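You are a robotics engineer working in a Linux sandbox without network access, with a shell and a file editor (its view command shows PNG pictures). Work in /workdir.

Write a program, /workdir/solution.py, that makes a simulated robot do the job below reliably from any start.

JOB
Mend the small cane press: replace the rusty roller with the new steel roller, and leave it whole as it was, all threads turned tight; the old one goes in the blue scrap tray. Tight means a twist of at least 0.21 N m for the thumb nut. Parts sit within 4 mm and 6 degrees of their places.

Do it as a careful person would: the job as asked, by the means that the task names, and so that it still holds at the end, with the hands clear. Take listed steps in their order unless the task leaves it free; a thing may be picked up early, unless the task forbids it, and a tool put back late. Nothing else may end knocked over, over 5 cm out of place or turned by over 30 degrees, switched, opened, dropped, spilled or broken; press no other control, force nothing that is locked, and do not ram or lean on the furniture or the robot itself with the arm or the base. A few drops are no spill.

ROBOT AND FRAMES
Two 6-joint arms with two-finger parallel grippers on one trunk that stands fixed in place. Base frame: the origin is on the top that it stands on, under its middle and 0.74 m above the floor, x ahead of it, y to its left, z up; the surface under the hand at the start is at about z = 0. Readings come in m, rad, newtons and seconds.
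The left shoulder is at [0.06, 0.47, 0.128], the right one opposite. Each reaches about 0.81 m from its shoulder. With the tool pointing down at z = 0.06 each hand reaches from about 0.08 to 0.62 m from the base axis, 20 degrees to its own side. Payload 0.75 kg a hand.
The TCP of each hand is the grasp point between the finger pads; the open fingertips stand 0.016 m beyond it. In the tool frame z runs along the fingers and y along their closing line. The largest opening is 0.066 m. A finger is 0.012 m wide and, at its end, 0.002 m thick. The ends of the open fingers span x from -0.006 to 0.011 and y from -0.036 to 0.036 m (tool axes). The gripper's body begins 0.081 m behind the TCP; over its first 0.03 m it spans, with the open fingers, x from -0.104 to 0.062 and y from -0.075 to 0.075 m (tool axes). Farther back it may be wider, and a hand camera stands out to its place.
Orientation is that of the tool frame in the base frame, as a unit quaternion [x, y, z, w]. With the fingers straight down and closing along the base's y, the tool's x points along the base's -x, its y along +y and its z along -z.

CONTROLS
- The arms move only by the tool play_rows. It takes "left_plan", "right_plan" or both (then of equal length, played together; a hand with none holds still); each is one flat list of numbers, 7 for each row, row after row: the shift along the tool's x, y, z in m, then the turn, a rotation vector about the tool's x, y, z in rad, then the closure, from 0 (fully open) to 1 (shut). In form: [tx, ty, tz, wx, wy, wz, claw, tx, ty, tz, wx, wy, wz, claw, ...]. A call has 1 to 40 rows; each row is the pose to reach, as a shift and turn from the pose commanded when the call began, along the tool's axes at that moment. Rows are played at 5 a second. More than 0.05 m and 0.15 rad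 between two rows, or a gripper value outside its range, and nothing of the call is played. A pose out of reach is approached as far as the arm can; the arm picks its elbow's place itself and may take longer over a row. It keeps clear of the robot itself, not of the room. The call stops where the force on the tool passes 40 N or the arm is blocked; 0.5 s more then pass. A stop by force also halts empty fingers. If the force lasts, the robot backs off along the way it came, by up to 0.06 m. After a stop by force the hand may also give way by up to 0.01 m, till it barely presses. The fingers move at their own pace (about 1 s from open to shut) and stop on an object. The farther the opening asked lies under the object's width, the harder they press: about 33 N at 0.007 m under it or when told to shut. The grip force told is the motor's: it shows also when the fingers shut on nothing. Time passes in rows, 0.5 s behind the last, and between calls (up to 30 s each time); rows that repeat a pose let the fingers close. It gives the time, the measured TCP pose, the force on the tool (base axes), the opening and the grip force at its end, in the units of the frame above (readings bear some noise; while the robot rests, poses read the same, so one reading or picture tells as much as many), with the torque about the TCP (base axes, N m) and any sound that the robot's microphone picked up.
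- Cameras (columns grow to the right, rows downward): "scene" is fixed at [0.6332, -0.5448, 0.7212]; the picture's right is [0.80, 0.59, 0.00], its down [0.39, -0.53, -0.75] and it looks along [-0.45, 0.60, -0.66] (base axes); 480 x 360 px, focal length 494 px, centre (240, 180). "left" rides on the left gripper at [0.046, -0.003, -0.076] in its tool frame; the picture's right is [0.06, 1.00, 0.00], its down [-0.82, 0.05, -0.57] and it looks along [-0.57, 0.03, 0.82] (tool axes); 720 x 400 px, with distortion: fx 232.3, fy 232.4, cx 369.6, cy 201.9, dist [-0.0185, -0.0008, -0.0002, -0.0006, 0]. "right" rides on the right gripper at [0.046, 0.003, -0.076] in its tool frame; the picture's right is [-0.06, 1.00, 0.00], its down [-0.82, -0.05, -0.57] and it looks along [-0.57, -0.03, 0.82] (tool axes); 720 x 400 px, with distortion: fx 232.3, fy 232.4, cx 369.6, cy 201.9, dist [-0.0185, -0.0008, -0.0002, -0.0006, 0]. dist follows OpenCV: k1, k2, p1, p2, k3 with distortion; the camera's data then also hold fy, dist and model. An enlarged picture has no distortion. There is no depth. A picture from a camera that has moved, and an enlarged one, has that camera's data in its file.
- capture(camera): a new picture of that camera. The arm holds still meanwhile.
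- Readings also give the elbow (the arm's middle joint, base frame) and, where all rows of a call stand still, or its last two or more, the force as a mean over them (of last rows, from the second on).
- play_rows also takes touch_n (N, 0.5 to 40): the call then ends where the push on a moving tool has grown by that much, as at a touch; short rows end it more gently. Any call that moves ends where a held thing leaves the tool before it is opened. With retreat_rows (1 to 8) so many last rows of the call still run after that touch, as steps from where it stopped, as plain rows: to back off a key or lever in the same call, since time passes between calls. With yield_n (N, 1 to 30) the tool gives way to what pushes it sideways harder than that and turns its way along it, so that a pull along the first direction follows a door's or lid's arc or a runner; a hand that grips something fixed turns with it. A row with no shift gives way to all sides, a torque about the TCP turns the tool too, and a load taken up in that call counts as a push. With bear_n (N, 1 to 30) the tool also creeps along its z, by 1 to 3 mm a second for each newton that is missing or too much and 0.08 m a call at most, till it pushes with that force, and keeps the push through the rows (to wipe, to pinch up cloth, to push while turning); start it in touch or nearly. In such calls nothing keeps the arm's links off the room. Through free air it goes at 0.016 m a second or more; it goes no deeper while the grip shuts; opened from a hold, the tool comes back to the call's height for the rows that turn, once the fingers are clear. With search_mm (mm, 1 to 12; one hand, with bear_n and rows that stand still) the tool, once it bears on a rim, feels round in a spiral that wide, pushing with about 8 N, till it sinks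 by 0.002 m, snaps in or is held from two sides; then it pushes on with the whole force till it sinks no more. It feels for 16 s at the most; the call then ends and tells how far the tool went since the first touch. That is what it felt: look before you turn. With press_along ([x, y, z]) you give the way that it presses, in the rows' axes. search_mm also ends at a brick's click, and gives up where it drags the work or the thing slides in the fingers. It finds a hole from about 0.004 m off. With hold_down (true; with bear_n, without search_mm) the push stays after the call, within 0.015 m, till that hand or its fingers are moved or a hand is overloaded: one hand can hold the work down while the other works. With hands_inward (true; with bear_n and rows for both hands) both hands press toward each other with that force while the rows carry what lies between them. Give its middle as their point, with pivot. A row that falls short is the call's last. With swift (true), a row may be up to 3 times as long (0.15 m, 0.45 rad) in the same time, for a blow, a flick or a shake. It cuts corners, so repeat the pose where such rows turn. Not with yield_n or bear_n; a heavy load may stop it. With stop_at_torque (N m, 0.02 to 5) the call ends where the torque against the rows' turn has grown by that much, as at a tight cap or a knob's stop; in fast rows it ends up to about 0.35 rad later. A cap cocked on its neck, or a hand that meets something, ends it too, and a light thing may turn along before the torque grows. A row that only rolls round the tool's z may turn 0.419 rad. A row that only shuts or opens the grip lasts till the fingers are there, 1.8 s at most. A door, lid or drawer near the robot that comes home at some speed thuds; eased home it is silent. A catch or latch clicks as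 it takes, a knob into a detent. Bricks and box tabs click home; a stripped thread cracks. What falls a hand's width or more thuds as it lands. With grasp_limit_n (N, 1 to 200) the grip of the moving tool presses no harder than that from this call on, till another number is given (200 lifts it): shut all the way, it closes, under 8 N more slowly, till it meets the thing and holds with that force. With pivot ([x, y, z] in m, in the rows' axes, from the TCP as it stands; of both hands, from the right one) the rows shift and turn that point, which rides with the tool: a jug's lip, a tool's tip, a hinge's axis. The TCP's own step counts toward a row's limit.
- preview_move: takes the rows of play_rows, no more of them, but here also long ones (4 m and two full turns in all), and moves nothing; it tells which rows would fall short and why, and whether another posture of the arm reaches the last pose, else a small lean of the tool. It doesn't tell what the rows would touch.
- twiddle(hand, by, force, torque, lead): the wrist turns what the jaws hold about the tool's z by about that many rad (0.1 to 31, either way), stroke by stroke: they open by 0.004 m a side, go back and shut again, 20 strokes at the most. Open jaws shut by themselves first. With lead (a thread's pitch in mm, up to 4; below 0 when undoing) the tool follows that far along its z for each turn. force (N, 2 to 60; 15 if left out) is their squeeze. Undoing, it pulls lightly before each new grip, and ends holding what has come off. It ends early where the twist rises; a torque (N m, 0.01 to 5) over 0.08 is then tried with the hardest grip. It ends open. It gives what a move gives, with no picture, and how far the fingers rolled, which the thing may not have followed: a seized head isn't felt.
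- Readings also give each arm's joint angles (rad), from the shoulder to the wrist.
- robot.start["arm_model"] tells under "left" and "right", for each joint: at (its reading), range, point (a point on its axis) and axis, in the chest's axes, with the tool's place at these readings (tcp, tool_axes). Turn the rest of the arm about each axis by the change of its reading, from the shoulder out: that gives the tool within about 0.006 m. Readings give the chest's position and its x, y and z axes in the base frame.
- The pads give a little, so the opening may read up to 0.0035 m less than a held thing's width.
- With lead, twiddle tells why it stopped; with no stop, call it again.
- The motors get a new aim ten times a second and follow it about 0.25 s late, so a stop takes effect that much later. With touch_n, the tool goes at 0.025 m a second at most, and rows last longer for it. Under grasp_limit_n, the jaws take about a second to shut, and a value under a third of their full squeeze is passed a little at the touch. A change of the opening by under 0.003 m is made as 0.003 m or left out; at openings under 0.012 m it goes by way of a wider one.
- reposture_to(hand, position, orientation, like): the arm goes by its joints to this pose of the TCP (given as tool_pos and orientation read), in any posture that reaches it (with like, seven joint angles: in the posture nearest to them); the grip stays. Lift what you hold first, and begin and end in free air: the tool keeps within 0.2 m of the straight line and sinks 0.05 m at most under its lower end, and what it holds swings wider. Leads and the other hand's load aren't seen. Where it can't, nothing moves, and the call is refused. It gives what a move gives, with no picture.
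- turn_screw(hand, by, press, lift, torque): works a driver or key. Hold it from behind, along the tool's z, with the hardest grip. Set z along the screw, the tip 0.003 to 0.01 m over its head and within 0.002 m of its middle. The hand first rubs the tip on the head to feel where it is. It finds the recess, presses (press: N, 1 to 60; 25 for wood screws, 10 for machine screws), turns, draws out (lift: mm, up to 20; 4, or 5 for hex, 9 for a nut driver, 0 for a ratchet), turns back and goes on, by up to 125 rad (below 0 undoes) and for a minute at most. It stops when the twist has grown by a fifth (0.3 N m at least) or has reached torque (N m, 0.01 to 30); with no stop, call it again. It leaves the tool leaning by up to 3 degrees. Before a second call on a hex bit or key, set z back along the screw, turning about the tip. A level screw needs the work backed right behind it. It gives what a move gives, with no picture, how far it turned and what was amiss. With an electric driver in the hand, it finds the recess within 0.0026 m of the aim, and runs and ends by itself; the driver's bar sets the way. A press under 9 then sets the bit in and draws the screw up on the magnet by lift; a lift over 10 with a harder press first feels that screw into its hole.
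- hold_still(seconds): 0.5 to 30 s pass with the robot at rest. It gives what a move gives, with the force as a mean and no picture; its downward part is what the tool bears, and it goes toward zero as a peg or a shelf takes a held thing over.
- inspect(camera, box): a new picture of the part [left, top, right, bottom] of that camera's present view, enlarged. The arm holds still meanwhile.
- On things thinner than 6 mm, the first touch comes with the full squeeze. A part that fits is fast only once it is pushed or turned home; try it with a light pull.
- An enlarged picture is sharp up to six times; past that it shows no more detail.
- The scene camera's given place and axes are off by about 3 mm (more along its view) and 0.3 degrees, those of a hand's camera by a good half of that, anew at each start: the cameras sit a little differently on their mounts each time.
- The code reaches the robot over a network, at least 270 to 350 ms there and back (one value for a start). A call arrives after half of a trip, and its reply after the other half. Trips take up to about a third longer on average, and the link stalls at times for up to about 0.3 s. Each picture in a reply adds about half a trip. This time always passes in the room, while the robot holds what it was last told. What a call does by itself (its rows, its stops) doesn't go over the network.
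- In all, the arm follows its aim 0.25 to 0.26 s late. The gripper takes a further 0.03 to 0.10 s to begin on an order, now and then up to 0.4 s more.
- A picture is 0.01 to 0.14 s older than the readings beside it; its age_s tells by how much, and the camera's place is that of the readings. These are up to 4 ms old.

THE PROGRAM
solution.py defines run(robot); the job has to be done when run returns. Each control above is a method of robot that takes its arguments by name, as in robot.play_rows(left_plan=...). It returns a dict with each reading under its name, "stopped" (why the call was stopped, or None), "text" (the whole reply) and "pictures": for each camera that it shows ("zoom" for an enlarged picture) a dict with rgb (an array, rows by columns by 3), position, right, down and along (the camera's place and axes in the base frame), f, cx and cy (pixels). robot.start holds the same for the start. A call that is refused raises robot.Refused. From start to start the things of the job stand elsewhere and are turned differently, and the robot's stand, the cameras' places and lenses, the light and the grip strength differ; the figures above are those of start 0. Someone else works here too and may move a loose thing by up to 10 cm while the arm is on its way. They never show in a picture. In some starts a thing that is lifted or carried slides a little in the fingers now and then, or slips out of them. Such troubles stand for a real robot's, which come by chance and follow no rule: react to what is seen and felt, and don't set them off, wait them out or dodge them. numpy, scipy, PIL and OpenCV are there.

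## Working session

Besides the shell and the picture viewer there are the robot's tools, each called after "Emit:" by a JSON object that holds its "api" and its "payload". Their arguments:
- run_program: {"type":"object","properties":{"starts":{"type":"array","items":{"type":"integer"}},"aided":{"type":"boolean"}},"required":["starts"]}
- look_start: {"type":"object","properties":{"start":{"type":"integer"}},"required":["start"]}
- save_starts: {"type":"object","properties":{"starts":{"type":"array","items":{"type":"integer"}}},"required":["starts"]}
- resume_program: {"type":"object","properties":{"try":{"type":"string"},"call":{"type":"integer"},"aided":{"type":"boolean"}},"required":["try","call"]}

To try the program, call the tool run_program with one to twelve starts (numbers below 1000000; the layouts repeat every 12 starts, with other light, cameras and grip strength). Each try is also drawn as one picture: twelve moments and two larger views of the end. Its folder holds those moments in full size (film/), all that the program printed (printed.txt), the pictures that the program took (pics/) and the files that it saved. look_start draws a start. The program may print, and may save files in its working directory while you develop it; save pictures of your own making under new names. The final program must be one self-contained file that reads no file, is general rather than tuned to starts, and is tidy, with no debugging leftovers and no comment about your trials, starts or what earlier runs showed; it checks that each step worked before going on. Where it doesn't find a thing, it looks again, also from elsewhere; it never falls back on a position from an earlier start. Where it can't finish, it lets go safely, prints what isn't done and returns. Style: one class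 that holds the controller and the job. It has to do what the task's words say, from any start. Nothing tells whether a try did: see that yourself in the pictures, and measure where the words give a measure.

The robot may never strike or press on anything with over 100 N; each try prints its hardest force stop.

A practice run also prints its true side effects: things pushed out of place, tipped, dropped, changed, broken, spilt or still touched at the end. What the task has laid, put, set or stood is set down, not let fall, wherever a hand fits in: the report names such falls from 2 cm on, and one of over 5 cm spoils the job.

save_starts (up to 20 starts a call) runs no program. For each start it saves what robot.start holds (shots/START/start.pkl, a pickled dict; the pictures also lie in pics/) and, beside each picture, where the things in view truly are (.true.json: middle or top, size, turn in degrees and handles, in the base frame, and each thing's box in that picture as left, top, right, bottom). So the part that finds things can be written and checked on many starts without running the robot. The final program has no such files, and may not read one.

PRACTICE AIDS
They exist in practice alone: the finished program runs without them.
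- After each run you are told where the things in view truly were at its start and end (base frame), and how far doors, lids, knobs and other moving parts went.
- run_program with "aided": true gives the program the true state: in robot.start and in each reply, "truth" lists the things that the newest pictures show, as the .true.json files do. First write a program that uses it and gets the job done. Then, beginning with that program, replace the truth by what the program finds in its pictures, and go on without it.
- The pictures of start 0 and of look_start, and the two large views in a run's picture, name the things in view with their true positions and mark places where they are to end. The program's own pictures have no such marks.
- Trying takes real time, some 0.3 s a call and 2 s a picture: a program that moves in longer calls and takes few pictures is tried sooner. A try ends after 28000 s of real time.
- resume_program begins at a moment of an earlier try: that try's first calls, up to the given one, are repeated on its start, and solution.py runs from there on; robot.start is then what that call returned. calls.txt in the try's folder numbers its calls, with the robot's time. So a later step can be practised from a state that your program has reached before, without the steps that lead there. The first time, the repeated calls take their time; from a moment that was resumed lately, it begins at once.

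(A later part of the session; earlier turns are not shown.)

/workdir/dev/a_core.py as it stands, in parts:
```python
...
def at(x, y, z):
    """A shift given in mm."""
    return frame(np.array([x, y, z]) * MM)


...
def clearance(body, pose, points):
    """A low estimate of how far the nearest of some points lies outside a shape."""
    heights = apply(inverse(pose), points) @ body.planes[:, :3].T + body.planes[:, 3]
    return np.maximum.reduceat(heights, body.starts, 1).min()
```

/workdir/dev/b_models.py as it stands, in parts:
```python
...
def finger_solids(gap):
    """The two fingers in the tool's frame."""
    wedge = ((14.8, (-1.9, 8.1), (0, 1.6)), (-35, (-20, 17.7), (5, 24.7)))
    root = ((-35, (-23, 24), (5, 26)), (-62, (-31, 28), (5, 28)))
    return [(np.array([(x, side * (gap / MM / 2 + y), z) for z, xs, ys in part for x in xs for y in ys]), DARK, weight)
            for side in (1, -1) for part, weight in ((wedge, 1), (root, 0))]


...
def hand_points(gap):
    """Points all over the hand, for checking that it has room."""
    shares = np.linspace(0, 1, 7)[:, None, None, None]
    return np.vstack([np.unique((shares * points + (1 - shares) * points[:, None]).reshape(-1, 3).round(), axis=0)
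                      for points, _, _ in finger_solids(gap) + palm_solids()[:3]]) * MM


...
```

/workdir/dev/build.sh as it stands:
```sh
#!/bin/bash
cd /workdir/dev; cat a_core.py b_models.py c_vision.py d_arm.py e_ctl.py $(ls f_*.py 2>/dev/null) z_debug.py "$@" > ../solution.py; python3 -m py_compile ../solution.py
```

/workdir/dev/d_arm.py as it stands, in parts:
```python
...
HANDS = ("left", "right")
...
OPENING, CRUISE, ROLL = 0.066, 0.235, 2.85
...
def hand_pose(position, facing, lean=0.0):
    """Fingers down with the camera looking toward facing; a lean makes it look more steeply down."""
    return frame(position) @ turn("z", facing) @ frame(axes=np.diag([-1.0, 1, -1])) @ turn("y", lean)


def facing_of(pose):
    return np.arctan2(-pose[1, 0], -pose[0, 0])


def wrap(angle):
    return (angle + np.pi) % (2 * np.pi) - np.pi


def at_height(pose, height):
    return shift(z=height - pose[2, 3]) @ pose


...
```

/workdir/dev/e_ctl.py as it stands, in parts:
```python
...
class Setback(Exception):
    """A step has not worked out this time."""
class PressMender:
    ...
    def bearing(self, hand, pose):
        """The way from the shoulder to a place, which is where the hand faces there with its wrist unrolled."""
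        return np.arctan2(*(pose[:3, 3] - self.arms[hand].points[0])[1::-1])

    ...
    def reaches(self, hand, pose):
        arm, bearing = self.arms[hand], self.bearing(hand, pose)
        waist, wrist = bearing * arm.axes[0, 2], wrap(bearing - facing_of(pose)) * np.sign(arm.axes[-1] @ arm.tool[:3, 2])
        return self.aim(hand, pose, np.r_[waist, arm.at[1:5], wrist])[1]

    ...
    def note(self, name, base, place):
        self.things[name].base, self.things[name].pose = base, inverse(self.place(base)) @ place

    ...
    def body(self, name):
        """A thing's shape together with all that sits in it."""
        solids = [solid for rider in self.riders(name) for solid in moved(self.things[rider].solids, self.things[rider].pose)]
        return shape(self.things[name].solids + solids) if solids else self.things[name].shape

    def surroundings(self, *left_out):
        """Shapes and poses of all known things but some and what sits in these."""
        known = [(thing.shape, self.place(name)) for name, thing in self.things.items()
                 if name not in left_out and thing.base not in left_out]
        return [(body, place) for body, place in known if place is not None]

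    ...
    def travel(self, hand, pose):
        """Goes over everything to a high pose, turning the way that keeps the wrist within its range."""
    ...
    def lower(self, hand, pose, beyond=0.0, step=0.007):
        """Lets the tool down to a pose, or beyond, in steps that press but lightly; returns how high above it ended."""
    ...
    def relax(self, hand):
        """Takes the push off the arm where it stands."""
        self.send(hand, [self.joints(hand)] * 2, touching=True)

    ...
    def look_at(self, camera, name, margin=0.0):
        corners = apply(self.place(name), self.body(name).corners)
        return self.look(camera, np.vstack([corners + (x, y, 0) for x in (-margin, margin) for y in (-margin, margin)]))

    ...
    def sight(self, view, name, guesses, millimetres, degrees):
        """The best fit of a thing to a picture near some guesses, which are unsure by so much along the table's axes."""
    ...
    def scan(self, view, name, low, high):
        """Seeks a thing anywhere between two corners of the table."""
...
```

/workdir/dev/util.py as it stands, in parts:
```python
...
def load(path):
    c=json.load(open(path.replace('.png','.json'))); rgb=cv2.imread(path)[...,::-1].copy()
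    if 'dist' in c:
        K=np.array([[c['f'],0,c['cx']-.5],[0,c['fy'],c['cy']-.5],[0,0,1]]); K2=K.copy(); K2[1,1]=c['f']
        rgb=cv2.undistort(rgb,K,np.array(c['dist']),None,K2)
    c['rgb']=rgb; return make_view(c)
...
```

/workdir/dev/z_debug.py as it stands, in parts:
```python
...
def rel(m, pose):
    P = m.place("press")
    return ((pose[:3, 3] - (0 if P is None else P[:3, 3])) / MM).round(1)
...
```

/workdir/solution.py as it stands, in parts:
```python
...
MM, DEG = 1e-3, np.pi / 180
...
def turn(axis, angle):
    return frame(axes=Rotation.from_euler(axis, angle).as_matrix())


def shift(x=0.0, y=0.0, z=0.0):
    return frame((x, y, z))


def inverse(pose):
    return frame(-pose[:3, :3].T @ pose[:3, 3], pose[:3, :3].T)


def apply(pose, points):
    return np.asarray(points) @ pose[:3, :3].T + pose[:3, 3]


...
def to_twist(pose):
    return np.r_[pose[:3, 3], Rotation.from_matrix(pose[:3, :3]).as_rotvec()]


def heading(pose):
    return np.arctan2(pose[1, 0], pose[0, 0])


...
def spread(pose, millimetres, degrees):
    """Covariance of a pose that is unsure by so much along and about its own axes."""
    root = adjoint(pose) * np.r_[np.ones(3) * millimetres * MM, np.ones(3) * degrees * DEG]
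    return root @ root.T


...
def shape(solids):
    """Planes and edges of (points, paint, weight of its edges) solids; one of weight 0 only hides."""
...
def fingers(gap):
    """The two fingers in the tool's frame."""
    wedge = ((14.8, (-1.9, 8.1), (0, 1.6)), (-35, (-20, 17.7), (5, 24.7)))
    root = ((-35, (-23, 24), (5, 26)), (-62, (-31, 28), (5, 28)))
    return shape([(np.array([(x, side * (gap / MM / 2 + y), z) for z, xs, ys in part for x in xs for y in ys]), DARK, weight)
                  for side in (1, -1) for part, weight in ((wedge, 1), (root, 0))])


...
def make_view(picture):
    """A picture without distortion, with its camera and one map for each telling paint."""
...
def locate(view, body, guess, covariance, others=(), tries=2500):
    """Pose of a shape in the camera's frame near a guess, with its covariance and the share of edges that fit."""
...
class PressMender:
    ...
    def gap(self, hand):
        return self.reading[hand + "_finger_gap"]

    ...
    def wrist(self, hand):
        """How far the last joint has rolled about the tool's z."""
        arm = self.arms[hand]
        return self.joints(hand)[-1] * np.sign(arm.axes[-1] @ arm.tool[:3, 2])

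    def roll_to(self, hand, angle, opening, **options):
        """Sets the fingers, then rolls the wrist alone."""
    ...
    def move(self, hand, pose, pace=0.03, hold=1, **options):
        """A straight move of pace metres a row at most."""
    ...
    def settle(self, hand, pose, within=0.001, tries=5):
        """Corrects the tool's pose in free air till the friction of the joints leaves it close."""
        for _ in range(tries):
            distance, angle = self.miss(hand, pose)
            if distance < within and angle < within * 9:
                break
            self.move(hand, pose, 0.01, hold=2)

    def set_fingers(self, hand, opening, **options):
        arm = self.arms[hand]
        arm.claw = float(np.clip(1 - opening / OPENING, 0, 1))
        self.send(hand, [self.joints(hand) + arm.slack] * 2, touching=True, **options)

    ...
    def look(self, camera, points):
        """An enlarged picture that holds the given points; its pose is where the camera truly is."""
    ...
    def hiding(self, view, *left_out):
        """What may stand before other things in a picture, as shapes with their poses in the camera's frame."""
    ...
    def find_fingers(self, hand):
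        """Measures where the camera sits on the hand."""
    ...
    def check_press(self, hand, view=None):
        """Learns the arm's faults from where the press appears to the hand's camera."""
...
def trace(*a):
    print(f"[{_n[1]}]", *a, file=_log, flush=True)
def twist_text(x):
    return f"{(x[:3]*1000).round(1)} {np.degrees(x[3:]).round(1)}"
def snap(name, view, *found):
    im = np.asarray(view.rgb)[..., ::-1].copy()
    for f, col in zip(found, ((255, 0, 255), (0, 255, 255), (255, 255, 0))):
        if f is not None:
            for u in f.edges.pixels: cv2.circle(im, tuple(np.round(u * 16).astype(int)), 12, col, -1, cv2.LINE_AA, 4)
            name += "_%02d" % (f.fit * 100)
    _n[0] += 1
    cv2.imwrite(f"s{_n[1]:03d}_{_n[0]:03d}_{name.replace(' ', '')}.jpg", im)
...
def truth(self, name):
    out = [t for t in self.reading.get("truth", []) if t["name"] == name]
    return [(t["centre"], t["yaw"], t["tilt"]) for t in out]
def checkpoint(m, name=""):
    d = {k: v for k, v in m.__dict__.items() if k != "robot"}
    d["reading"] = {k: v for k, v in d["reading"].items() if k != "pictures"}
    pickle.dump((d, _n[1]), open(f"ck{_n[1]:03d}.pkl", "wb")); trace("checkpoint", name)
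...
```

```bash
cd /workdir/dev
cat >> d_arm.py <<'E'

def level(place, lie, height=None):
    """The nearest pose in which a thing lies so on a level top, at a given height or at that which it seems to have."""
    ground = place @ inverse(lie)
    return shift(*ground[:2, 3], ground[2, 3] if height is None else height) @ turn("z", heading(ground)) @ lie


def home(hand):
    side = 1 if hand == "left" else -1
    return hand_pose((0.28, 0.55 * side, 0.26), -side * 90 * DEG)

E
cat > f_job.py <<'E'

    # ------------------------------------------------------------ finding things

    def survey(self):
        for hand in HANDS:
            self.travel(hand, home(hand))
            self.find_fingers(hand)
        whole = self.look("scene")
        for name in ("press", "tray", "rest"):
            found = self.scan(whole, name, (0, -0.42), (0.42, 0.42))
            if not found:
                raise Setback(f"the {name} is not found")
            self.note(name, "table", level(found.place, np.eye(4), 0))
            found = self.sight(self.look_at("scene", name, 0.01), name, [self.place(name)], (4, 4, 0.3), (0.1, 0.1, 2)) or found
            self.note(name, "table", level(found.place, np.eye(4), 0))
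            if name == "press":
                self.scene_camera = self.place(name) @ inverse(found.place) @ self.scene_camera

    def calibrate(self, hand):
        side, press = 1 if hand == "left" else -1, self.place("press")
        for (x, y, z), facing in (((0, 90, 255), 90), ((60, 80, 230), 130), ((-20, 80, 230), 50), ((0, 130, 225), 90)):
            self.travel(hand, hand_pose((press @ at(x, y * side, z))[:3, 3], -side * facing * DEG))
            self.check_press(hand)

    def spot(self, hand, name):
        """Brings a thing's place, or that of its base, up to date as the hand's camera sees it."""
        thing = self.things[name]
        if "press" in (name, thing.base):
            return self.check_press(hand)
        if thing.base != "table":
            return self.spot(hand, thing.base)
        found = self.sight(self.look_at(hand, name, 0.015), name, [self.place(name)], (6, 6, 1.5), (0.3, 0.3, 4))
        if not found:
            raise Setback(f"the {name} is not where it was")
        self.note(name, "table", level(found.place, thing.lies[0]))
        return True

    def check_hold(self, hand, name):
        """Measures how a thing sits in the fingers."""
        thing, view = self.things[name], self.look_at(hand, name, 0.008)
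        to_tool = self.arms[hand].to_tool
        found = locate(view, thing.shape, to_tool @ thing.pose, spread(to_tool, (2.5, 0.7, 2.5), (1.5, 3, 1.5)), self.hiding(view, name))
        snap("held " + name, view, found)
        if found and found.fit > 0.45:
            trace("held", name, "fit %.2f len %d" % (found.fit, found.length), "change", twist_text(to_twist(inverse(to_tool) @ found.pose @ inverse(thing.pose))),
                  "now", twist_text(to_twist(inverse(to_tool) @ found.pose @ hand_pose(thing.grip[:3, 3], facing_of(inverse(thing.pose))))), "at", rel(self, view.pose @ found.pose), truth(self, name))
            thing.pose = inverse(to_tool) @ found.pose
        else:
            trace("held", name, "not found", found and found.fit)

    # ------------------------------------------------------------ handling

    def room(self, pose, opening, *left_out):
        """How near the hand comes to other things on its way down to a pose."""
        points = apply(pose, hand_points(opening))
        points = np.vstack([points + (0, 0, height) for height in (0, 0.03, 0.06)])
        return min(clearance(body, place, points) for body, place in self.surroundings(*left_out))

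    def easiest(self, hand, poses, name):
        """The index of that pose of the tool which is within reach, has room and rolls the wrist least."""
        thing = self.things[name]
        merits = [-abs(wrap(self.bearing(hand, pose) - facing_of(pose))) - 100 * (not self.reaches(hand, pose))
                  + 300 * min(self.room(pose, thing.width + 0.02, name) if np.hypot(*(pose - self.place("press"))[:2, 3]) > 0.08 else 0, 0.01)
                  for pose in poses]
        return int(np.argmax(merits))

    def grips(self, name):
        thing, place = self.things[name], self.place(name)
        count = max(thing.symmetry, 2)
        return [hand_pose((place @ thing.grip)[:3, 3], heading(place) + np.pi / 2 + k * 2 * np.pi / count) for k in range(count)]

    def hover(self, hand, pose):
        """Goes high above a pose and a little behind it, from where the camera sees it well."""
        self.travel(hand, at_height(hand_pose(pose[:3, 3], facing_of(pose)), CRUISE) @ shift(x=0.04))

    def reach_for(self, hand, name):
        """Puts the open fingers around a part."""
        thing = self.things[name]
        self.set_fingers(hand, min(thing.width + 0.02, OPENING))
        choice = self.easiest(hand, self.grips(name), name)
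        self.hover(hand, self.grips(name)[choice])
        self.spot(hand, name)
        grip = self.grips(name)[choice]
        if thing.base == "press":
            self.move(hand, at_height(grip, max(grip[2, 3] + 0.045, 0.2)))
        self.move(hand, shift(z=0.045) @ grip, 0.02)
        self.spot(hand, name)
        grip = self.grips(name)[choice]
        self.settle(hand, shift(z=0.036) @ grip, 0.002)
        self.move(hand, grip, 0.006)
        self.settle(hand, grip, 0.0015)

    def grasp(self, hand, name):
        self.set_fingers(hand, 0)
        if abs(self.gap(hand) - self.things[name].width + 0.0005) > 0.003:
            raise Setback(f"the fingers did not close on the {name}")
        self.note(name, hand, self.place(name))
        self.things[name].pose[1, 3] = 0

    def pick(self, hand, name):
        self.reach_for(hand, name)
        self.grasp(hand, name)
        tool = self.tool(hand)
        self.move(hand, shift(z=0.03) @ tool, 0.006)
        self.move(hand, at_height(tool, min(CRUISE, tool[2, 3] + 0.12)), 0.01)
        self.check_hold(hand, name)

    def bring(self, hand, name, base, pose, entry):
        """Holds a part just above a pose on a base, and gives the pose of the tool that sets it there."""
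        thing = self.things[name]
        goals = lambda: [self.place(base) @ pose @ turn("z", k * 2 * np.pi / thing.symmetry) @ inverse(thing.pose) for k in range(thing.symmetry)]
        choice = self.easiest(hand, goals(), name)
        self.hover(hand, goals()[choice])
        if base != "table":
            self.spot(hand, base)
        self.move(hand, at_height(goals()[choice], CRUISE))
        self.move(hand, shift(z=entry + 0.012) @ goals()[choice], 0.02)
        if base != "table":
            self.spot(hand, base)
        self.check_hold(hand, name)
        return goals()[choice]

    def let_go(self, hand, name, base):
        self.relax(hand)
        place = self.place(name)
        self.set_fingers(hand, min(self.things[name].width + 0.016, OPENING))
        self.note(name, base, place)

    def set_down(self, hand, name, base, pose, entry=0.0, within=0.003):
        goal = self.bring(hand, name, base, pose, entry)
        self.settle(hand, shift(z=entry + 0.006) @ goal, within)
        self.look("scene", apply(self.place(name), self.things[name].shape.corners)); trace(truth(self, name), rel(self, self.place(name)))
        height = self.lower(hand, goal, 0.004)
        trace("ended", height / MM)
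        self.look("scene", apply(self.place(name), self.things[name].shape.corners)); trace(truth(self, name), rel(self, self.place(name)))
        if height > 0.004:
            raise Setback(f"the {name} does not go down")
        self.let_go(hand, name, base)
        self.things[name].pose = pose
        self.move(hand, at_height(self.tool(hand), min(CRUISE, self.tool(hand)[2, 3] + 0.12)), 0.012)
        self.spot(hand, name)

    def unscrew(self, hand, name):
        self.set_fingers(hand, 0.046)
        seat = self.place(name) @ self.things[name].grip
        self.travel(hand, hand_pose(seat[:3, 3] + (0, 0, 0.04), self.bearing(hand, seat)))
        self.check_press(hand)
        self.roll_to(hand, ROLL, 0.046)
        self.check_press(hand)
        grip = hand_pose(seat[:3, 3], facing_of(self.tool(hand)))
        self.settle(hand, shift(z=0.02) @ grip, 0.002)
        self.move(hand, grip, 0.008)
        for _ in range(12):
            self.settle(hand, grip, 0.0018)
            self.roll_to(hand, -ROLL, 0)
            before = self.tool(hand)
            self.move(hand, shift(z=0.007) @ before, touching=True)
            if (self.tool(hand) - before)[2, 3] > 0.0035:
                break
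            self.move(hand, before, touching=True)
            self.roll_to(hand, ROLL, 0.046)
            grip = shift(z=0.0011) @ grip
        self.note(name, hand, self.tool(hand) @ turn("x", np.pi) @ inverse(self.things[name].grip))
        self.move(hand, shift(z=0.035) @ self.tool(hand), 0.008)
        self.check_hold(hand, name)
        self.roll_to(hand, 0, 0)
E
cat > x_exp.py <<'E'


def run(robot):
    m = PressMender(robot)
    m.survey(); checkpoint(m, "survey")
    T = m.things
    for hand, name, y in (("left", "back nut", 130), ("right", "front nut", -130)):
        m.calibrate(hand)
        m.unscrew(hand, name)
        m.set_down(hand, name, "table", m.place("press") @ at(115, y, 0))
        if hand == "left": m.travel(hand, home(hand))
        checkpoint(m, name)
    m.pick("right", "bridge"); m.set_down("right", "bridge", "table", m.place("press") @ at(120, 0, 25.3)); checkpoint(m, "bridge")
    m.pick("right", "top roller"); checkpoint(m, "top held")
    m.set_down("right", "top roller", "rest", at(0, 0, 38), 0.012, 0.002); checkpoint(m, "top")
    m.travel("right", home("right"))
    m.pick("left", "rusty roller"); checkpoint(m, "rusty held")
    k = m.easiest("left", [m.place("tray") @ turn("z", a) @ at(0, -3, 28) @ inverse(T["rusty roller"].pose) for a in (0, np.pi)], "rusty roller")
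    m.set_down("left", "rusty roller", "tray", turn("z", k * np.pi) @ at(0, -3, 4) @ T["rusty roller"].lies[0], 0.035); m.travel("left", home("left")); checkpoint(m, "rusty")
    for name in ("new roller", "top roller", "bridge"):
        m.pick("right", name); checkpoint(m, name + " held")
        m.set_down("right", name, "press", T[name].seat, T[name].entry, 0.001); checkpoint(m, name + " in")
E
./build.sh x_exp.py; cat > t14.py <<'E'
import sys,pickle,time,os
os.chdir('/tmp')
exec(open('/workdir/solution.py').read())
class R:
    class Refused(Exception): pass
r=R(); r.start=pickle.load(open('/workdir/shots/0/start.pkl','rb'))
t=time.time(); m=PressMender(r); print(time.time()-t, m.tints)
m.note('press','table',shift(.22,0,0))
t=time.time(); m.body('press'); print('body',time.time()-t)
t=time.time(); shape(finger_solids(.03)); print('fingers',time.time()-t)
t=time.time(); print(len(hand_points(.05))); print('points',time.time()-t)
for h in HANDS: print(m.reaches(h,home(h)), m.wrist(h), m.bearing(h,m.tool(h)), facing_of(m.tool(h)))
t=time.time(); print(m.room(hand_pose((.34,0,.045),np.pi/2),.036,'bridge'), time.time()-t)
for i in range(12):
    r.start=pickle.load(open(f'/workdir/shots/{i}/start.pkl','rb')); print(np.array([make_view(p).table for p in r.start['pictures'].values()]).ravel())
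E
python3 t14.py
```

```text
0.13196492195129395 {'scene': array([-0.43,  0.24,  0.42], dtype=float32), 'right': array([-0.32,  0.2 ,  0.37], dtype=float32), 'left': array([-0.11,  0.19,  0.36], dtype=float32)}
body 0.027140140533447266
fingers 0.0015020370483398438
1015
points 0.002068758010864258
True -1.0415204145422348 -1.0442346533828266 -0.001969967902106225
True 1.0424463804780646 1.0452774080954983 0.0019699679021061406
0.017619821314437838 0.011786937713623047
[-0.43  0.24  0.42 -0.32  0.2   0.37 -0.11  0.19  0.36]
[-0.32  0.18  0.34 -0.16  0.15  0.31 -0.14  0.17  0.3 ]
[-0.46  0.11  0.35 -0.27  0.19  0.35 -0.15  0.18  0.35]
[-0.35  0.18  0.36 -0.33  0.19  0.34 -0.22  0.21  0.32]
[-0.62  0.09  0.26 -0.13  0.17  0.31 -0.32  0.19  0.31]
[-0.35  0.22  0.43 -0.18  0.18  0.37 -0.    0.19  0.34]
[-0.44  0.2   0.34 -0.29  0.2   0.35 -0.15  0.17  0.32]
[-0.26  0.18  0.36 -0.21  0.15  0.31 -0.03  0.18  0.34]
[-0.39  0.19  0.37 -0.14  0.23  0.38 -0.07  0.22  0.34]
[-0.49  0.22  0.37 -0.29  0.19  0.37 -0.13  0.19  0.34]
[-0.21  0.15  0.32 -0.2   0.2   0.32 -0.06  0.16  0.29]
[-0.48  0.16  0.36 -0.31  0.14  0.33 -0.29  0.18  0.35]
```

Emit:
{"api": "run_program", "payload": {"starts": [0,1,6], "aided": true}}

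```text
start 0: the program crashed; ended at 276 s after 125 calls; force stops 0; side effects: mill nut0 is still touched; picture: runs/011_start0/film.png
truly, at the start (base frame, m): new steel roller middle [0.174, -0.241, 0.036], turned 66.0 degrees; dark top roller middle [0.22, 0.003, 0.116], turned 90.0 degrees; press bridge middle [0.22, 0.0, 0.15], turned 90.0 degrees; thumb nut middle [0.244, -0.058, 0.162], turned 90.0 degrees; thumb nut middle [0.196, 0.058, 0.162], turned 90.0 degrees; rusty roller middle [0.22, 0.003, 0.066], turned 90.0 degrees; blue scrap tray inside top [0.196, 0.25, 0.004], turned 90.0 degrees; blue scrap tray middle [0.196, 0.25, 0.018], turned 90.0 degrees; roller rest middle [0.1, -0.215, 0.021], turned 66.0 degrees
truly, at the end (base frame, m): new steel roller middle [0.174, -0.241, 0.036], turned 66.0 degrees; dark top roller middle [0.22, 0.003, 0.116], turned 90.0 degrees; press bridge middle [0.22, 0.0, 0.15], turned 90.0 degrees; thumb nut middle [0.335, -0.127, 0.012], turned 41.0 degrees; thumb nut middle [0.336, 0.126, 0.012], turned 74.0 degrees; rusty roller middle [0.22, 0.003, 0.066], turned 90.0 degrees; blue scrap tray inside top [0.196, 0.25, 0.004], turned 90.0 degrees; roller rest middle [0.1, -0.215, 0.021], turned 66.0 degrees; blue scrap tray middle [0.196, 0.25, 0.018], turned 90.0 degrees
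Traceback (most recent call last):
  File "solution.py", line 1089, in run
    m.set_down(hand, name, "table", m.place("press") @ at(115, y, 0))
    ~~~~~~~~~~^^^^^^^^^^^^^^^^^^^^^^^^^^^^^^^^^^^^^^^^^^^^^^^^^^^^^^^
  File "solution.py", line 987, in set_down
    raise Setback(f"the {name} does not go down")
<run_path>.Setback: the front nut does not go down

start 1: the program crashed; ended at 367 s after 172 calls; force stops 0; side effects: mill upper is still touched; picture: runs/011_start1/film.png
truly, at the start (base frame, m): new steel roller middle [0.227, -0.327, 0.036], turned 62.0 degrees; dark top roller middle [0.17, -0.047, 0.116], turned 90.0 degrees; press bridge middle [0.17, -0.05, 0.15], turned 90.0 degrees; thumb nut middle [0.194, -0.108, 0.162], turned 90.0 degrees; thumb nut middle [0.146, 0.008, 0.162], turned 90.0 degrees; rusty roller middle [0.17, -0.047, 0.066], turned 90.0 degrees; blue scrap tray inside top [0.15, 0.248, 0.004], turned 114.0 degrees; roller rest middle [0.155, -0.295, 0.021], turned 62.0 degrees; blue scrap tray middle [0.15, 0.248, 0.018], turned 114.0 degrees
truly, at the end (base frame, m): new steel roller middle [0.227, -0.327, 0.036], turned 62.0 degrees; dark top roller middle [0.156, -0.287, 0.062], turned 62.0 degrees; press bridge middle [0.289, -0.049, 0.026], turned 90.0 degrees; thumb nut middle [0.286, -0.177, 0.012], turned 40.0 degrees; thumb nut middle [0.284, 0.074, 0.012], turned 68.0 degrees; rusty roller middle [0.17, -0.047, 0.066], turned 90.0 degrees; blue scrap tray inside top [0.15, 0.248, 0.004], turned 114.0 degrees; roller rest middle [0.155, -0.295, 0.021], turned 62.0 degrees; blue scrap tray middle [0.15, 0.248, 0.018], turned 114.0 degrees
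Traceback (most recent call last):
  File "solution.py", line 1094, in run
    m.set_down("right", "top roller", "rest", at(0, 0, 38), 0.012, 0.002); checkpoint(m, "top")
    ~~~~~~~~~~^^^^^^^^^^^^^^^^^^^^^^^^^^^^^^^^^^^^^^^^^^^^^^^^^^^^^^^^^^^
  File "solution.py", line 980, in set_down
    goal = self.bring(hand, name, base, pose, entry)
  File "solution.py", line 969, in bring
    self.spot(hand, base)
    ~~~~~~~~~^^^^^^^^^^^^
  File "solution.py", line 884, in spot
    raise Setback(f"the {name} is not where it was")
<run_path>.Setback: the rest is not where it was

start 6: the program crashed; ended at 281 s after 125 calls; force stops 1, the hardest at 48 N; side effects: mill nut0 is still touched; picture: runs/011_start6/film.png
truly, at the start (base frame, m): new steel roller middle [0.319, -0.171, 0.036], turned 101.0 degrees; dark top roller middle [0.22, 0.004, 0.116], turned 90.0 degrees; press bridge middle [0.22, 0.0, 0.15], turned 90.0 degrees; thumb nut middle [0.244, -0.058, 0.162], turned 90.0 degrees; thumb nut middle [0.196, 0.058, 0.162], turned 90.0 degrees; rusty roller middle [0.22, 0.004, 0.066], turned 90.0 degrees; blue scrap tray inside top [0.158, 0.259, 0.004], turned 107.0 degrees; blue scrap tray middle [0.158, 0.259, 0.018], turned 107.0 degrees; roller rest middle [0.244, -0.191, 0.021], turned 101.0 degrees
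truly, at the end (base frame, m): new steel roller middle [0.318, -0.172, 0.036], turned 103.0 degrees; dark top roller middle [0.22, 0.004, 0.116], turned 90.0 degrees; press bridge middle [0.22, 0.0, 0.15], turned 90.0 degrees; thumb nut middle [0.344, -0.122, 0.045], turned 41.0 degrees; thumb nut middle [0.334, 0.127, 0.012], turned 66.0 degrees; rusty roller middle [0.22, 0.004, 0.066], turned 90.0 degrees; blue scrap tray inside top [0.158, 0.259, 0.004], turned 107.0 degrees; roller rest middle [0.243, -0.191, 0.021], turned 101.0 degrees; blue scrap tray middle [0.158, 0.259, 0.018], turned 107.0 degrees
Traceback (most recent call last):
  File "solution.py", line 1089, in run
    m.set_down(hand, name, "table", m.place("press") @ at(115, y, 0))
    ~~~~~~~~~~^^^^^^^^^^^^^^^^^^^^^^^^^^^^^^^^^^^^^^^^^^^^^^^^^^^^^^^
  File "solution.py", line 981, in set_down
    self.settle(hand, shift(z=entry + 0.006) @ goal, within)
    ~~~~~~~~~~~^^^^^^^^^^^^^^^^^^^^^^^^^^^^^^^^^^^^^^^^^^^^^
  File "solution.py", line 734, in settle
    self.move(hand, pose, 0.01, hold=2)
    ~~~~~~~~~^^^^^^^^^^^^^^^^^^^^^^^^^^
  File "solution.py", line 709, in move
    raise Setback(f"the {hand} hand was stopped: {reply['stopped']}")
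<run_path>.Setback: the right hand was stopped: stopped in row 3 (right hand): the force on the tool passed its limit at 48 N (the readings are from after the stop); the commanded pose is now the measured one
```

```bash
cd /workdir/runs; cut -c1-250 011_start1/trace.txt | grep -v "roll \|play .* 1 to"
```

```text
[1] play left 15 to [280. 550. 260.] miss [ 0.1 -0.9 -1.4] [-0.4 -0.2 -0.2] q [-7. -6. -0.  6.  1. -4.] F [8.6, 1.8, 5.8] gap 65.9
[2] fingers left [-0.1 -0.3  1.3] [ 0.1 -0.2  0.1] 0.907233177355331
[3] play right 15 to [ 280. -550.  260.] miss [-0.7 -0.5  1.6] [-0.2 -1.  -0. ] q [-9.  6.  1. 15.  2. -8.] F [0.7, -0.5, 5.8] gap 65.9
[4] fingers right [ 1.3 -1.   1.3] [-0.2 -0.  -0.3] 0.9530790108118871
[5] sight scene press fit 0.77 paint 0.85 len 820 at [171.45 -49.92  -2.02] yaw -0.2 off  []
[6] sight scene press fit 0.79 paint 0.91 len 1908 at [170.41 -51.01  -3.41] yaw -0.2 off [-1.  -1.1 -3.4] [-0.1 -0.   0. ] []
[6] sight scene tray fit 0.83 paint 0.91 len 370 at [155.39 249.47  -1.89] yaw 23.9 off  [([0.15, 0.248, 0.018], 114.0, 0)]
[7] sight scene tray fit 0.68 paint 0.93 len 970 at [155.94 249.09   3.73] yaw 23.8 off [ 0.3 -0.6  3.7] [-0.   0.2 -0. ] [([0.15, 0.248, 0.018], 114.0, 0)]
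[7] sight scene rest fit 0.69 paint 0.88 len 448 at [ 157.24 -293.74   -0.65] yaw -28.3 off  [([0.155, -0.295, 0.021], 62.0, 0)]
[8] sight scene rest fit 0.48 paint 0.94 len 1845 at [ 153.7  -299.     -3.78] yaw -28.3 off [-0.6 -6.3 -3.8] [ 0.3 -0.1  0. ] [([0.155, -0.295, 0.021], 62.0, 0)]
[8] checkpoint survey t=9 cpu 15
[9] play left 18 to [  0.3  90.  255. ] miss [-2.5 -1.  10.5] [-0.1  1.6  0. ] q [ 7. 23.  2. -9.  2.  5.] F [-3.4, 15.6, -9.0] gap 65.9
[10] press left fit 0.76 len 1372 surprise at tool [ 6.9  7.  -1.9] [-0.1  2.4  2.1]
[11] play left 7 to [ 60.3  79.8 230. ] miss [ 1.5 -0.7 -1.2] [0.3 0.  0.2] q [-3. -0. -4.  2.  9. -5.] F [-5.3, 13.8, -5.6] gap 65.9
[12] press left fit 0.79 len 2001 surprise at tool [ 0.5 -0.1  0.1] [-0.3  0.2  0.1]
[13] play left 13 to [-19.7  80.1 230. ] miss [-1.1 -0.6  2. ] [-0.2 -0.3 -0.1] q [  2.   1.   5.  -6. -10.   4.] F [4.3, -17.1, 5.7] gap 65.9
[14] press left fit 0.78 len 1260 surprise at tool [-0.4  0.2  0.4] [ 0.1  0.1 -0. ]
[15] play left 7 to [  0.5 130.  225. ] miss [ 0.6  1.  -1.5] [ 0.  -0.2 -0.1] q [-3. -3. -1.  1.  1. -1.] F [3.5, -12.9, 4.2] gap 65.9
[16] press left fit 0.76 len 1519 surprise at tool [ 0.   0.1 -0. ] [0.  0.1 0. ]
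[18] play left 3 to [-23.8  58.1 215. ] miss [0.5 0.7 0.9] [-0.3 -0.1  0.2] q [ 1. -3.  8. -5. -6. -3.] F [-2.6, 15.2, -6.5] gap 46.0
[19] press left fit 0.82 len 1383 surprise at tool [-0.   0.1 -0. ] [ 0.1 -0.1 -0. ]
[21] press left fit 0.86 len 1306 surprise at tool [-0.3  0.1  0.4] [0.  0.1 0.1]
[22] play left 2 to [-23.8  58.1 195. ] miss [ 0.1 -0.3  0.2] [0.1 0.  0.2] q [ 0. -0.  1. -2. -1. -3.] F [1.2, -11.5, 0.8] gap 46.0
[23] play left 3 to [-23.8  58.1 175. ] miss [ 0.4 -0.3 -1.8] [0.1 0.2 0.1] q [ 0. -1. -4. -2.  3. -1.] F [1.9, -14.8, 3.5] gap 46.0
[51] play left 5 to [-24.4  59.  223.8] miss [ 1.   0.3 -0.1] [-0.1  0.1 -0.1] q [ 1.  3. -5.  2.  1.  2.] F [-2.4, 10.7, -5.6] gap 29.4
[52] held back nut not found 0.3805697802759476
[54] play left 6 to [ 95.6 164.3 235. ] miss [-0.4  0.6  0.8] [0.4 0.2 0.8] q [ -5.   4.  -2.   7.   2. -19.] F [7.2, -13.2, 4.5] gap 29.4
[55] play left 2 to [115.5 129.6 235. ] miss [ 0.7 -1.9  1.3] [0.4 0.1 0.3] q [ 1. -3.  8.  8. -5. -3.] F [-6.8, 12.6, -8.9] gap 29.4
[56] play left 10 to [115.5 129.6  37. ] miss [-2.9 -1.4 -3.8] [0.3 0.1 0.3] q [  1.   4. -20.   6.  18.  -7.] F [0.9, -1.6, 4.1] gap 29.4
[57] held back nut fit 0.48 len 472 change [ 0.8 -0.1 -2.6] [ 0.1  0.9 -0. ] now [ 0.8 -0.1 -2.6] [ 0.1  0.9 -0. ] at [115.  127.   18.2] [([0.194, -0.108, 0.162], 90.0, 0), ([0.285, 0.076, 0.028], 68.0, 0)]
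[58] play left 2 to [115.9 128.9  28.4] miss [ 2.2 -1.8  1.6] [0.4 0.1 0.2] q [ 1. -3. 11.  9. -7. -7.] F [2.2, -3.9, 3.7] gap 29.4
[59] [([0.194, -0.108, 0.162], 90.0, 0), ([0.282, 0.079, 0.014], 68.0, 1)] [112.7 130.6   4.4]
[60] play left 2 to [115.9 128.9  19.8] miss [-0.8 -1.6 -5.2] [ 0.3 -0.6  0.2] q [  2. -13.   2.   5.   0.  -5.] F [-3.6, 6.9, 5.1] gap 29.4
[61] play left 2 to [115.9 128.9  18. ] miss [-2.5 -1.4 -6.8] [ 0.3 -1.   0.2] q [  1. -15.  -1.   5.  -2.  -6.] F [-3.9, 4.8, 9.2] gap 29.4
[61] ended 2.479672946036904
[62] [([0.194, -0.108, 0.162], 90.0, 0), ([0.285, 0.075, 0.012], 68.0, 2)] [115.5 126.4   2.5]
[65] play left 10 to [114.8 125.4 145. ] miss [1.3 0.1 1.5] [-0.1 -0.   0.1] q [ 0. -3. 10. -2. -7. -1.] F [1.1, 0.4, -5.8] gap 46.4
[66] sight left back nut fit 0.50 paint 0.97 len 300 at [285.45  73.     0.96] yaw -0.5 off [-0.4 -5.6  1. ] [-0.  -0.  -0.3] [([0.194, -0.108, 0.162], 90.0, 0), ([0.284, 0.074, 0.012], 68.0, 0)]
[67] play left 7 to [114.4 126.1 235. ] miss [ 0.2  0.3 -1.7] [ 0.1 -0.4  0.3] q [-2. -6.  3.  2. -4. -6.] F [-6.7, 13.0, -7.1] gap 46.4
[68] play left 16 to [109.6 601.  260. ] miss [ 2.  -0.4  5.2] [ 0.6 -1.8 -0.1] q [-31.  14.   7.  25.   1. -28.] F [-6.4, -4.2, -7.1] gap 46.4
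[68] checkpoint back nut t=162 cpu 20
[69] play right 15 to [ -0.3 -90.  255. ] miss [ 1.  -0.9  8.6] [ 0.6  1.2 -0.4] q [  6.   7.  21. -17. -11.  -1.] F [-2.6, -10.6, -7.4] gap 65.9
[70] press right fit 0.80 len 1729 surprise at tool [ 5.9 -6.1  1.7] [ 2.3  2.5 -0.7]
[71] play right 7 to [ 59.7 -80.2 230. ] miss [-1.3  0.8 -1.1] [-0.   0.2  0.4] q [ 5.  1. -5. -3.  6. 13.] F [-6.2, -10.3, -5.6] gap 65.9
[72] press right fit 0.77 len 2289 surprise at tool [-0.2  0.8 -0.5] [0.2 0.2 0. ]
[73] play right 13 to [-20.3 -79.9 230. ] miss [-0.7  1.2 -2. ] [-0.2 -0.6 -0.5] q [ 3. -4. -2. -2. -5. -5.] F [4.4, 11.2, 5.5] gap 65.9
[74] press right fit 0.67 len 1528 surprise at tool [-0.6  0.2  0.2] [0.  0.2 0. ]
[75] play right 7 to [  -0.5 -130.   225. ] miss [ 1.3 -0.9 -1. ] [-0.  -0.3  0.5] q [-6. -6.  3.  2. -1.  3.] F [3.3, 11.1, 4.0] gap 65.9
[76] press right fit 0.80 len 1813 surprise at tool [ 0.2 -0.3  0.1] [-0.1 -0.  -0. ]
[78] play right 4 to [ 23.8 -58.1 215. ] miss [ 0.2 -0.7  3.9] [-0.   0.9 -0.3] q [-2. 10.  0.  0.  5. -7.] F [-3.7, -12.1, -6.0] gap 46.0
[79] press right fit 0.81 len 1256 surprise at tool [-0.3  0.2  0.4] [ 0. -0.  0.]
[81] press right fit 0.86 len 1814 surprise at tool [0.5 0.1 0. ] [ 0.2 -0.3 -0. ]
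[82] play right 2 to [ 23.8 -58.1 195. ] miss [ 0.1 -0.6 -0.7] [-0.2 -0.2 -0.1] q [ 4.  1. -3. -4.  5.  3.] F [4.2, 12.9, 3.8] gap 46.0
[83] play right 3 to [ 23.8 -58.1 175. ] miss [-0.6  1.2 -1.1] [0.  0.3 0. ] q [-5. -4.  2.  2. -2. -5.] F [-0.5, 1.7, 4.4] gap 46.0
[112] play right 5 to [ 24.  -59.6 226.7] miss [-0.   0.2  0.6] [-0.2 -0.2 -0.5] q [ 1.  3. -2. -2.  3. -8.] F [-0.8, 0.9, -6.9] gap 29.2
[113] held front nut fit 0.47 len 456 change [0.5 0.1 1. ] [ 0.5  0.6 -0.1] now [0.5 0.1 1. ] [ 0.5  0.6 -0.1] at [ 24.7 -57.8 200.6] [([0.194, -0.109, 0.21], -146.0, 2), ([0.284, 0.074, 0.012], 68.0, 0)]
[115] play right 5 to [  94.7 -164.5  235. ] miss [ 2.1 -0.2 -1.1] [-0.5 -0.1  1.1] q [-7. -7.  4.  9.  3. 12.] F [7.2, 7.9, 3.1] gap 29.2
[116] play right 2 to [ 114.9 -130.   235. ] miss [2.2 1.1 4.3] [-0.4  0.5 -0. ] q [-1. -1. 15.  5. -4. -1.] F [-5.7, -7.9, -7.4] gap 29.2
[117] play right 10 to [ 114.9 -130.    38.1] miss [-4.4  2.1 -4.9] [ 0.1 -0.4 -0.3] q [  7.  -3. -16.  -0.  11.   3.] F [1.1, 2.0, 4.6] gap 29.2
[118] held front nut not found 0.44192061873076305
[119] play right 2 to [ 114.9 -130.    32.1] miss [-0.4  0.1  1.3] [-0.  -0.2 -0.3] q [-0.  2.  2.  1. -8. -6.] F [2.2, 1.7, 3.8] gap 29.2
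[120] [([0.285, -0.178, 0.014], 41.0, 0), ([0.284, 0.074, 0.012], 68.0, 0)] [ 114.7 -129.9    4.7]
[121] play right 2 to [ 114.9 -130.    23.8] miss [-1.2 -0.3 -4.7] [-0.  -0.5 -0. ] q [ -2. -11.  -4.   2.   6.  -3.] F [-0.5, 0.1, 18.4] gap 29.2
[122] play right 2 to [ 114.9 -130.    21.4] miss [-1.4 -0.3 -6.9] [-0.  -0.5  0.1] q [ -1. -15.  -7.   2.  14.  -0.] F [-1.3, -3.4, 20.8] gap 29.2
[122] ended 2.2914620904789866
[123] [([0.286, -0.178, 0.012], 40.0, 0), ([0.284, 0.074, 0.012], 68.0, 0)] [ 115.6 -129.3    2.3]
[126] play right 10 to [ 115.8 -128.8  148.6] miss [1.3 0.1 3.2] [-0.1  0.3  0.5] q [-0.  2.  9.  1. -6.  7.] F [-0.4, 0.4, -6.7] gap 46.2
[127] sight right front nut fit 0.49 paint 0.98 len 299 at [ 286.14 -178.91    0.84] yaw 0.0 off [1.2 2.5 0.8] [ 0.  -0.   0.2] [([0.286, -0.177, 0.012], 40.0, 0), ([0.284, 0.074, 0.012], 68.0, 0)]
[127] checkpoint front nut t=292 cpu 26
[129] play right 6 to [ 115.7 -129.9  235. ] miss [ 0.9 -0.9 -0. ] [-0.   0.5  0. ] q [-2.  3. -4. -1.  9. -2.] F [-1.0, 0.5, -6.9] gap 35.1
[130] play right 5 to [ -0.2 -40.  235. ] miss [0.9 1.1 0.3] [0.4 0.2 0.1] q [ 6. -2.  4. -8.  1.  8.] F [-2.6, -11.2, -6.3] gap 35.1
[131] press right fit 0.80 len 1235 surprise at tool [-0.1  0.1  0.3] [-0.1 -0.1  0. ]
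[132] play right 2 to [  0.  -0. 215.] miss [ 2.4 -2.4  0.5] [ 0.2  0.1 -0.2] q [-5. -6. 10. -3. -3. -9.] F [-3.2, -12.6, -4.9] gap 35.1
[134] press right fit 0.83 len 977 surprise at tool [0.2 0.  0.1] [0.  0.  0.1]
[137] play right 6 to [ -0.  -0. 170.] miss [-1.1  0.2 -0.1] [-0.1 -0.3 -0.1] q [-0.  0. -0.  3. -5. -2.] F [3.5, 12.2, 4.7] gap 35.1
[139] play right 5 to [ -0.1   0.9 200.1] miss [1.2 0.8 3.5] [0.  0.6 0.2] q [ 3.  3.  7. -3.  0.  6.] F [-1.4, -3.0, -9.3] gap 15.5
[140] play right 4 to [ -0.1   0.9 235. ] miss [-0.6 -1.6  3.9] [-0.3  0.2 -0. ] q [-5.  6.  5.  5. -6. -5.] F [-4.7, -15.5, -10.7] gap 15.5
[141] held bridge fit 0.87 len 735 change [ 0.4 -0.1 -0.3] [-0.1 -0.1 -0. ] now [ 1.2 -0.  -0.2] [ 0.1  0.1 -0. ] at [  1.6   0.3 211.3] [([0.171, -0.05, 0.211], 90.0, 0)]
[142] play right 5 to [119.9 -39.2 235. ] miss [-0.6 -0.2  2.6] [-0.8  0.3 -0. ] q [-4. 11. -7.  9.  8. -3.] F [-10.0, -13.2, -10.2] gap 15.5
[143] play right 2 to [120.    0.8 235. ] miss [-0.8  1.3 -0. ] [-0.3  0.   0.1] q [ 1.  3. -5.  4.  4.  4.] F [-9.1, -16.8, -11.8] gap 15.5
[144] play right 9 to [120.    0.8  57.1] miss [-3.7  1.2 -2.8] [-0.1 -0.3 -0.3] q [  4.   3. -16.   5.   9.  -3.] F [2.0, 2.3, 2.7] gap 15.5
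[145] held bridge fit 0.87 len 729 change [-0.3  0.  -0.2] [-0.1  0.1 -0.1] now [ 0.9  0.  -0.4] [ 0.   0.2 -0.1] at [118.8   3.7  40.2] [([0.288, -0.046, 0.04], 90.0, 0)]
[147] [([0.288, -0.05, 0.031], 90.0, 0)] [118.3  -0.3  31.5]
[148] play right 2 to [120.    0.5  44. ] miss [-0.1  0.9 -1.7] [-0.2 -0.3  0.3] q [-0. -5.  2.  5.  0.  3.] F [-0.2, 3.9, 9.2] gap 15.5
[149] play right 2 to [120.    0.5  39.9] miss [-1.   0.5 -5.9] [ 0.1 -0.6  0.1] q [  1. -12.   0.   3.   2.   2.] F [0.2, 3.1, 16.3] gap 15.5
[149] ended 0.9059026000727971
[150] [([0.289, -0.049, 0.026], 90.0, 0)] [119.5   0.7  26.2]
[153] play right 10 to [119.3   1.9 165. ] miss [2.1 1.8 3.5] [-0.1 -0.1  0.1] q [  0.  -9.  27.   3. -17.   1.] F [-0.9, -0.4, -5.9] gap 31.5
[154] sight right bridge fit 0.91 paint 1.00 len 953 at [289.43 -50.86  26.2 ] yaw -0.5 off [-1.   0.6  0.9] [-0.1 -0.1 -0.3] [([0.289, -0.049, 0.026], 90.0, 0)]
[154] checkpoint bridge t=334 cpu 28
[156] play right 5 to [118.2  -0.4 235. ] miss [ 1.4  0.4 -3.5] [ 0.1 -0.   0.4] q [ 0. -6. -3. -2.  7.  6.] F [-8.2, -14.9, -8.9] gap 63.4
[157] play right 5 to [ -0.1 -37.  235. ] miss [-0.7 -0.8 -2.4] [ 0.5 -0.5 -0.2] q [ 1. -4. -2. -6. -4. -2.] F [6.1, 13.8, 6.1] gap 63.4
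[158] press right fit 0.77 len 2148 surprise at tool [0.2 0.  0.5] [-0.  -0.2  0. ]
[159] play right 2 to [  0.   3. 200.] miss [ 2.2 -1.9  3.7] [-0.1  0.4  0.2] q [-6. -1. 13.  1. -5. -3.] F [-3.3, -13.3, -4.4] gap 63.4
[160] play right 2 to [  0.   3. 169.] miss [-2.5  1.1 -2.3] [ 0.  -0.3 -0.1] q [  4.   3. -13.   1.   4.   1.] F [1.6, 2.9, 5.7] gap 63.4
[161] press right fit 0.66 len 1994 surprise at tool [ 0.  -0.   0.1] [ 0. -0. -0.]
[162] play right 2 to [  0.   3. 160.] miss [-0.   0.6 -1. ] [-0.   0.1  0.1] q [ 1.  1. -4.  0.  6.  3.] F [0.1, 2.5, 5.3] gap 63.4
[163] play right 7 to [  0.   3. 124.] miss [ 0.5 -0.7 -0. ] [-0.  0. -0.] q [-2. -0.  1.  0.  1. -3.] F [0.3, 2.4, 5.5] gap 63.4
[165] play right 5 to [  0.5   2.3 153.5] miss [ 1.   0.5 12.2] [-0.4  1.2  0.1] q [  0.  18.  15.   1. -11.   2.] F [0.2, 2.6, -14.0] gap 43.5
[166] play right 10 to [  0.5   2.3 235. ] miss [-1.1 -1.6  8.3] [-0.4  1.4  0.2] q [-3. 22. -4.  0.  7.  1.] F [-3.2, -10.5, -13.0] gap 43.5
[167] held top roller fit 0.78 len 789 change [ 1.3  0.  -0.5] [-0.  -0.3 -0. ] now [ 0.6  0.1 -0.9] [ 0.1 -0.4 -0. ] at [  2.3  -0.1 219.6] [([0.172, -0.046, 0.219], 90.0, 1)]
[167] checkpoint top held t=357 cpu 29
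[168] play right 10 to [ -34.1 -280.   235. ] miss [ 0.9  1.5 -2.3] [-0.2 -0.9  0.2] q [  6. -13.  -1.   3.  -2.  10.] F [2.9, 8.9, 0.1] gap 43.5
[169] sight right rest fit 0.73 paint 0.92 len 632 at [ 153.65 -295.99   -1.87] yaw -28.1 off [-1.5  2.6 -1.9] [-0.1 -0.   0.2] [([0.155, -0.295, 0.021], 62.0, 0)]
[170] play right 2 to [ -15.  -241.9  235. ] miss [ 1.  -0.1  4.9] [-0.2  0.8 -0. ] q [-3.  5. 13.  3. -4. -3.] F [-3.0, -7.6, -10.6] gap 43.5
[171] play right 9 to [ -15.  -241.9   67.2] miss [-3.7  1.2 -3.6] [-0.2 -0.2 -0.2] q [  2.   3. -16.   4.  10.  -4.] F [0.4, 0.2, 0.4] gap 43.5
[172] sight right rest fit 0.35 paint 0.82 len 896 at [ 155.08 -295.24    1.68] yaw -27.8 off [0.9 1.3 3.6] [ 0.5 -0.2  0.3] [([0.155, -0.295, 0.021], 62.0, 0)]
```

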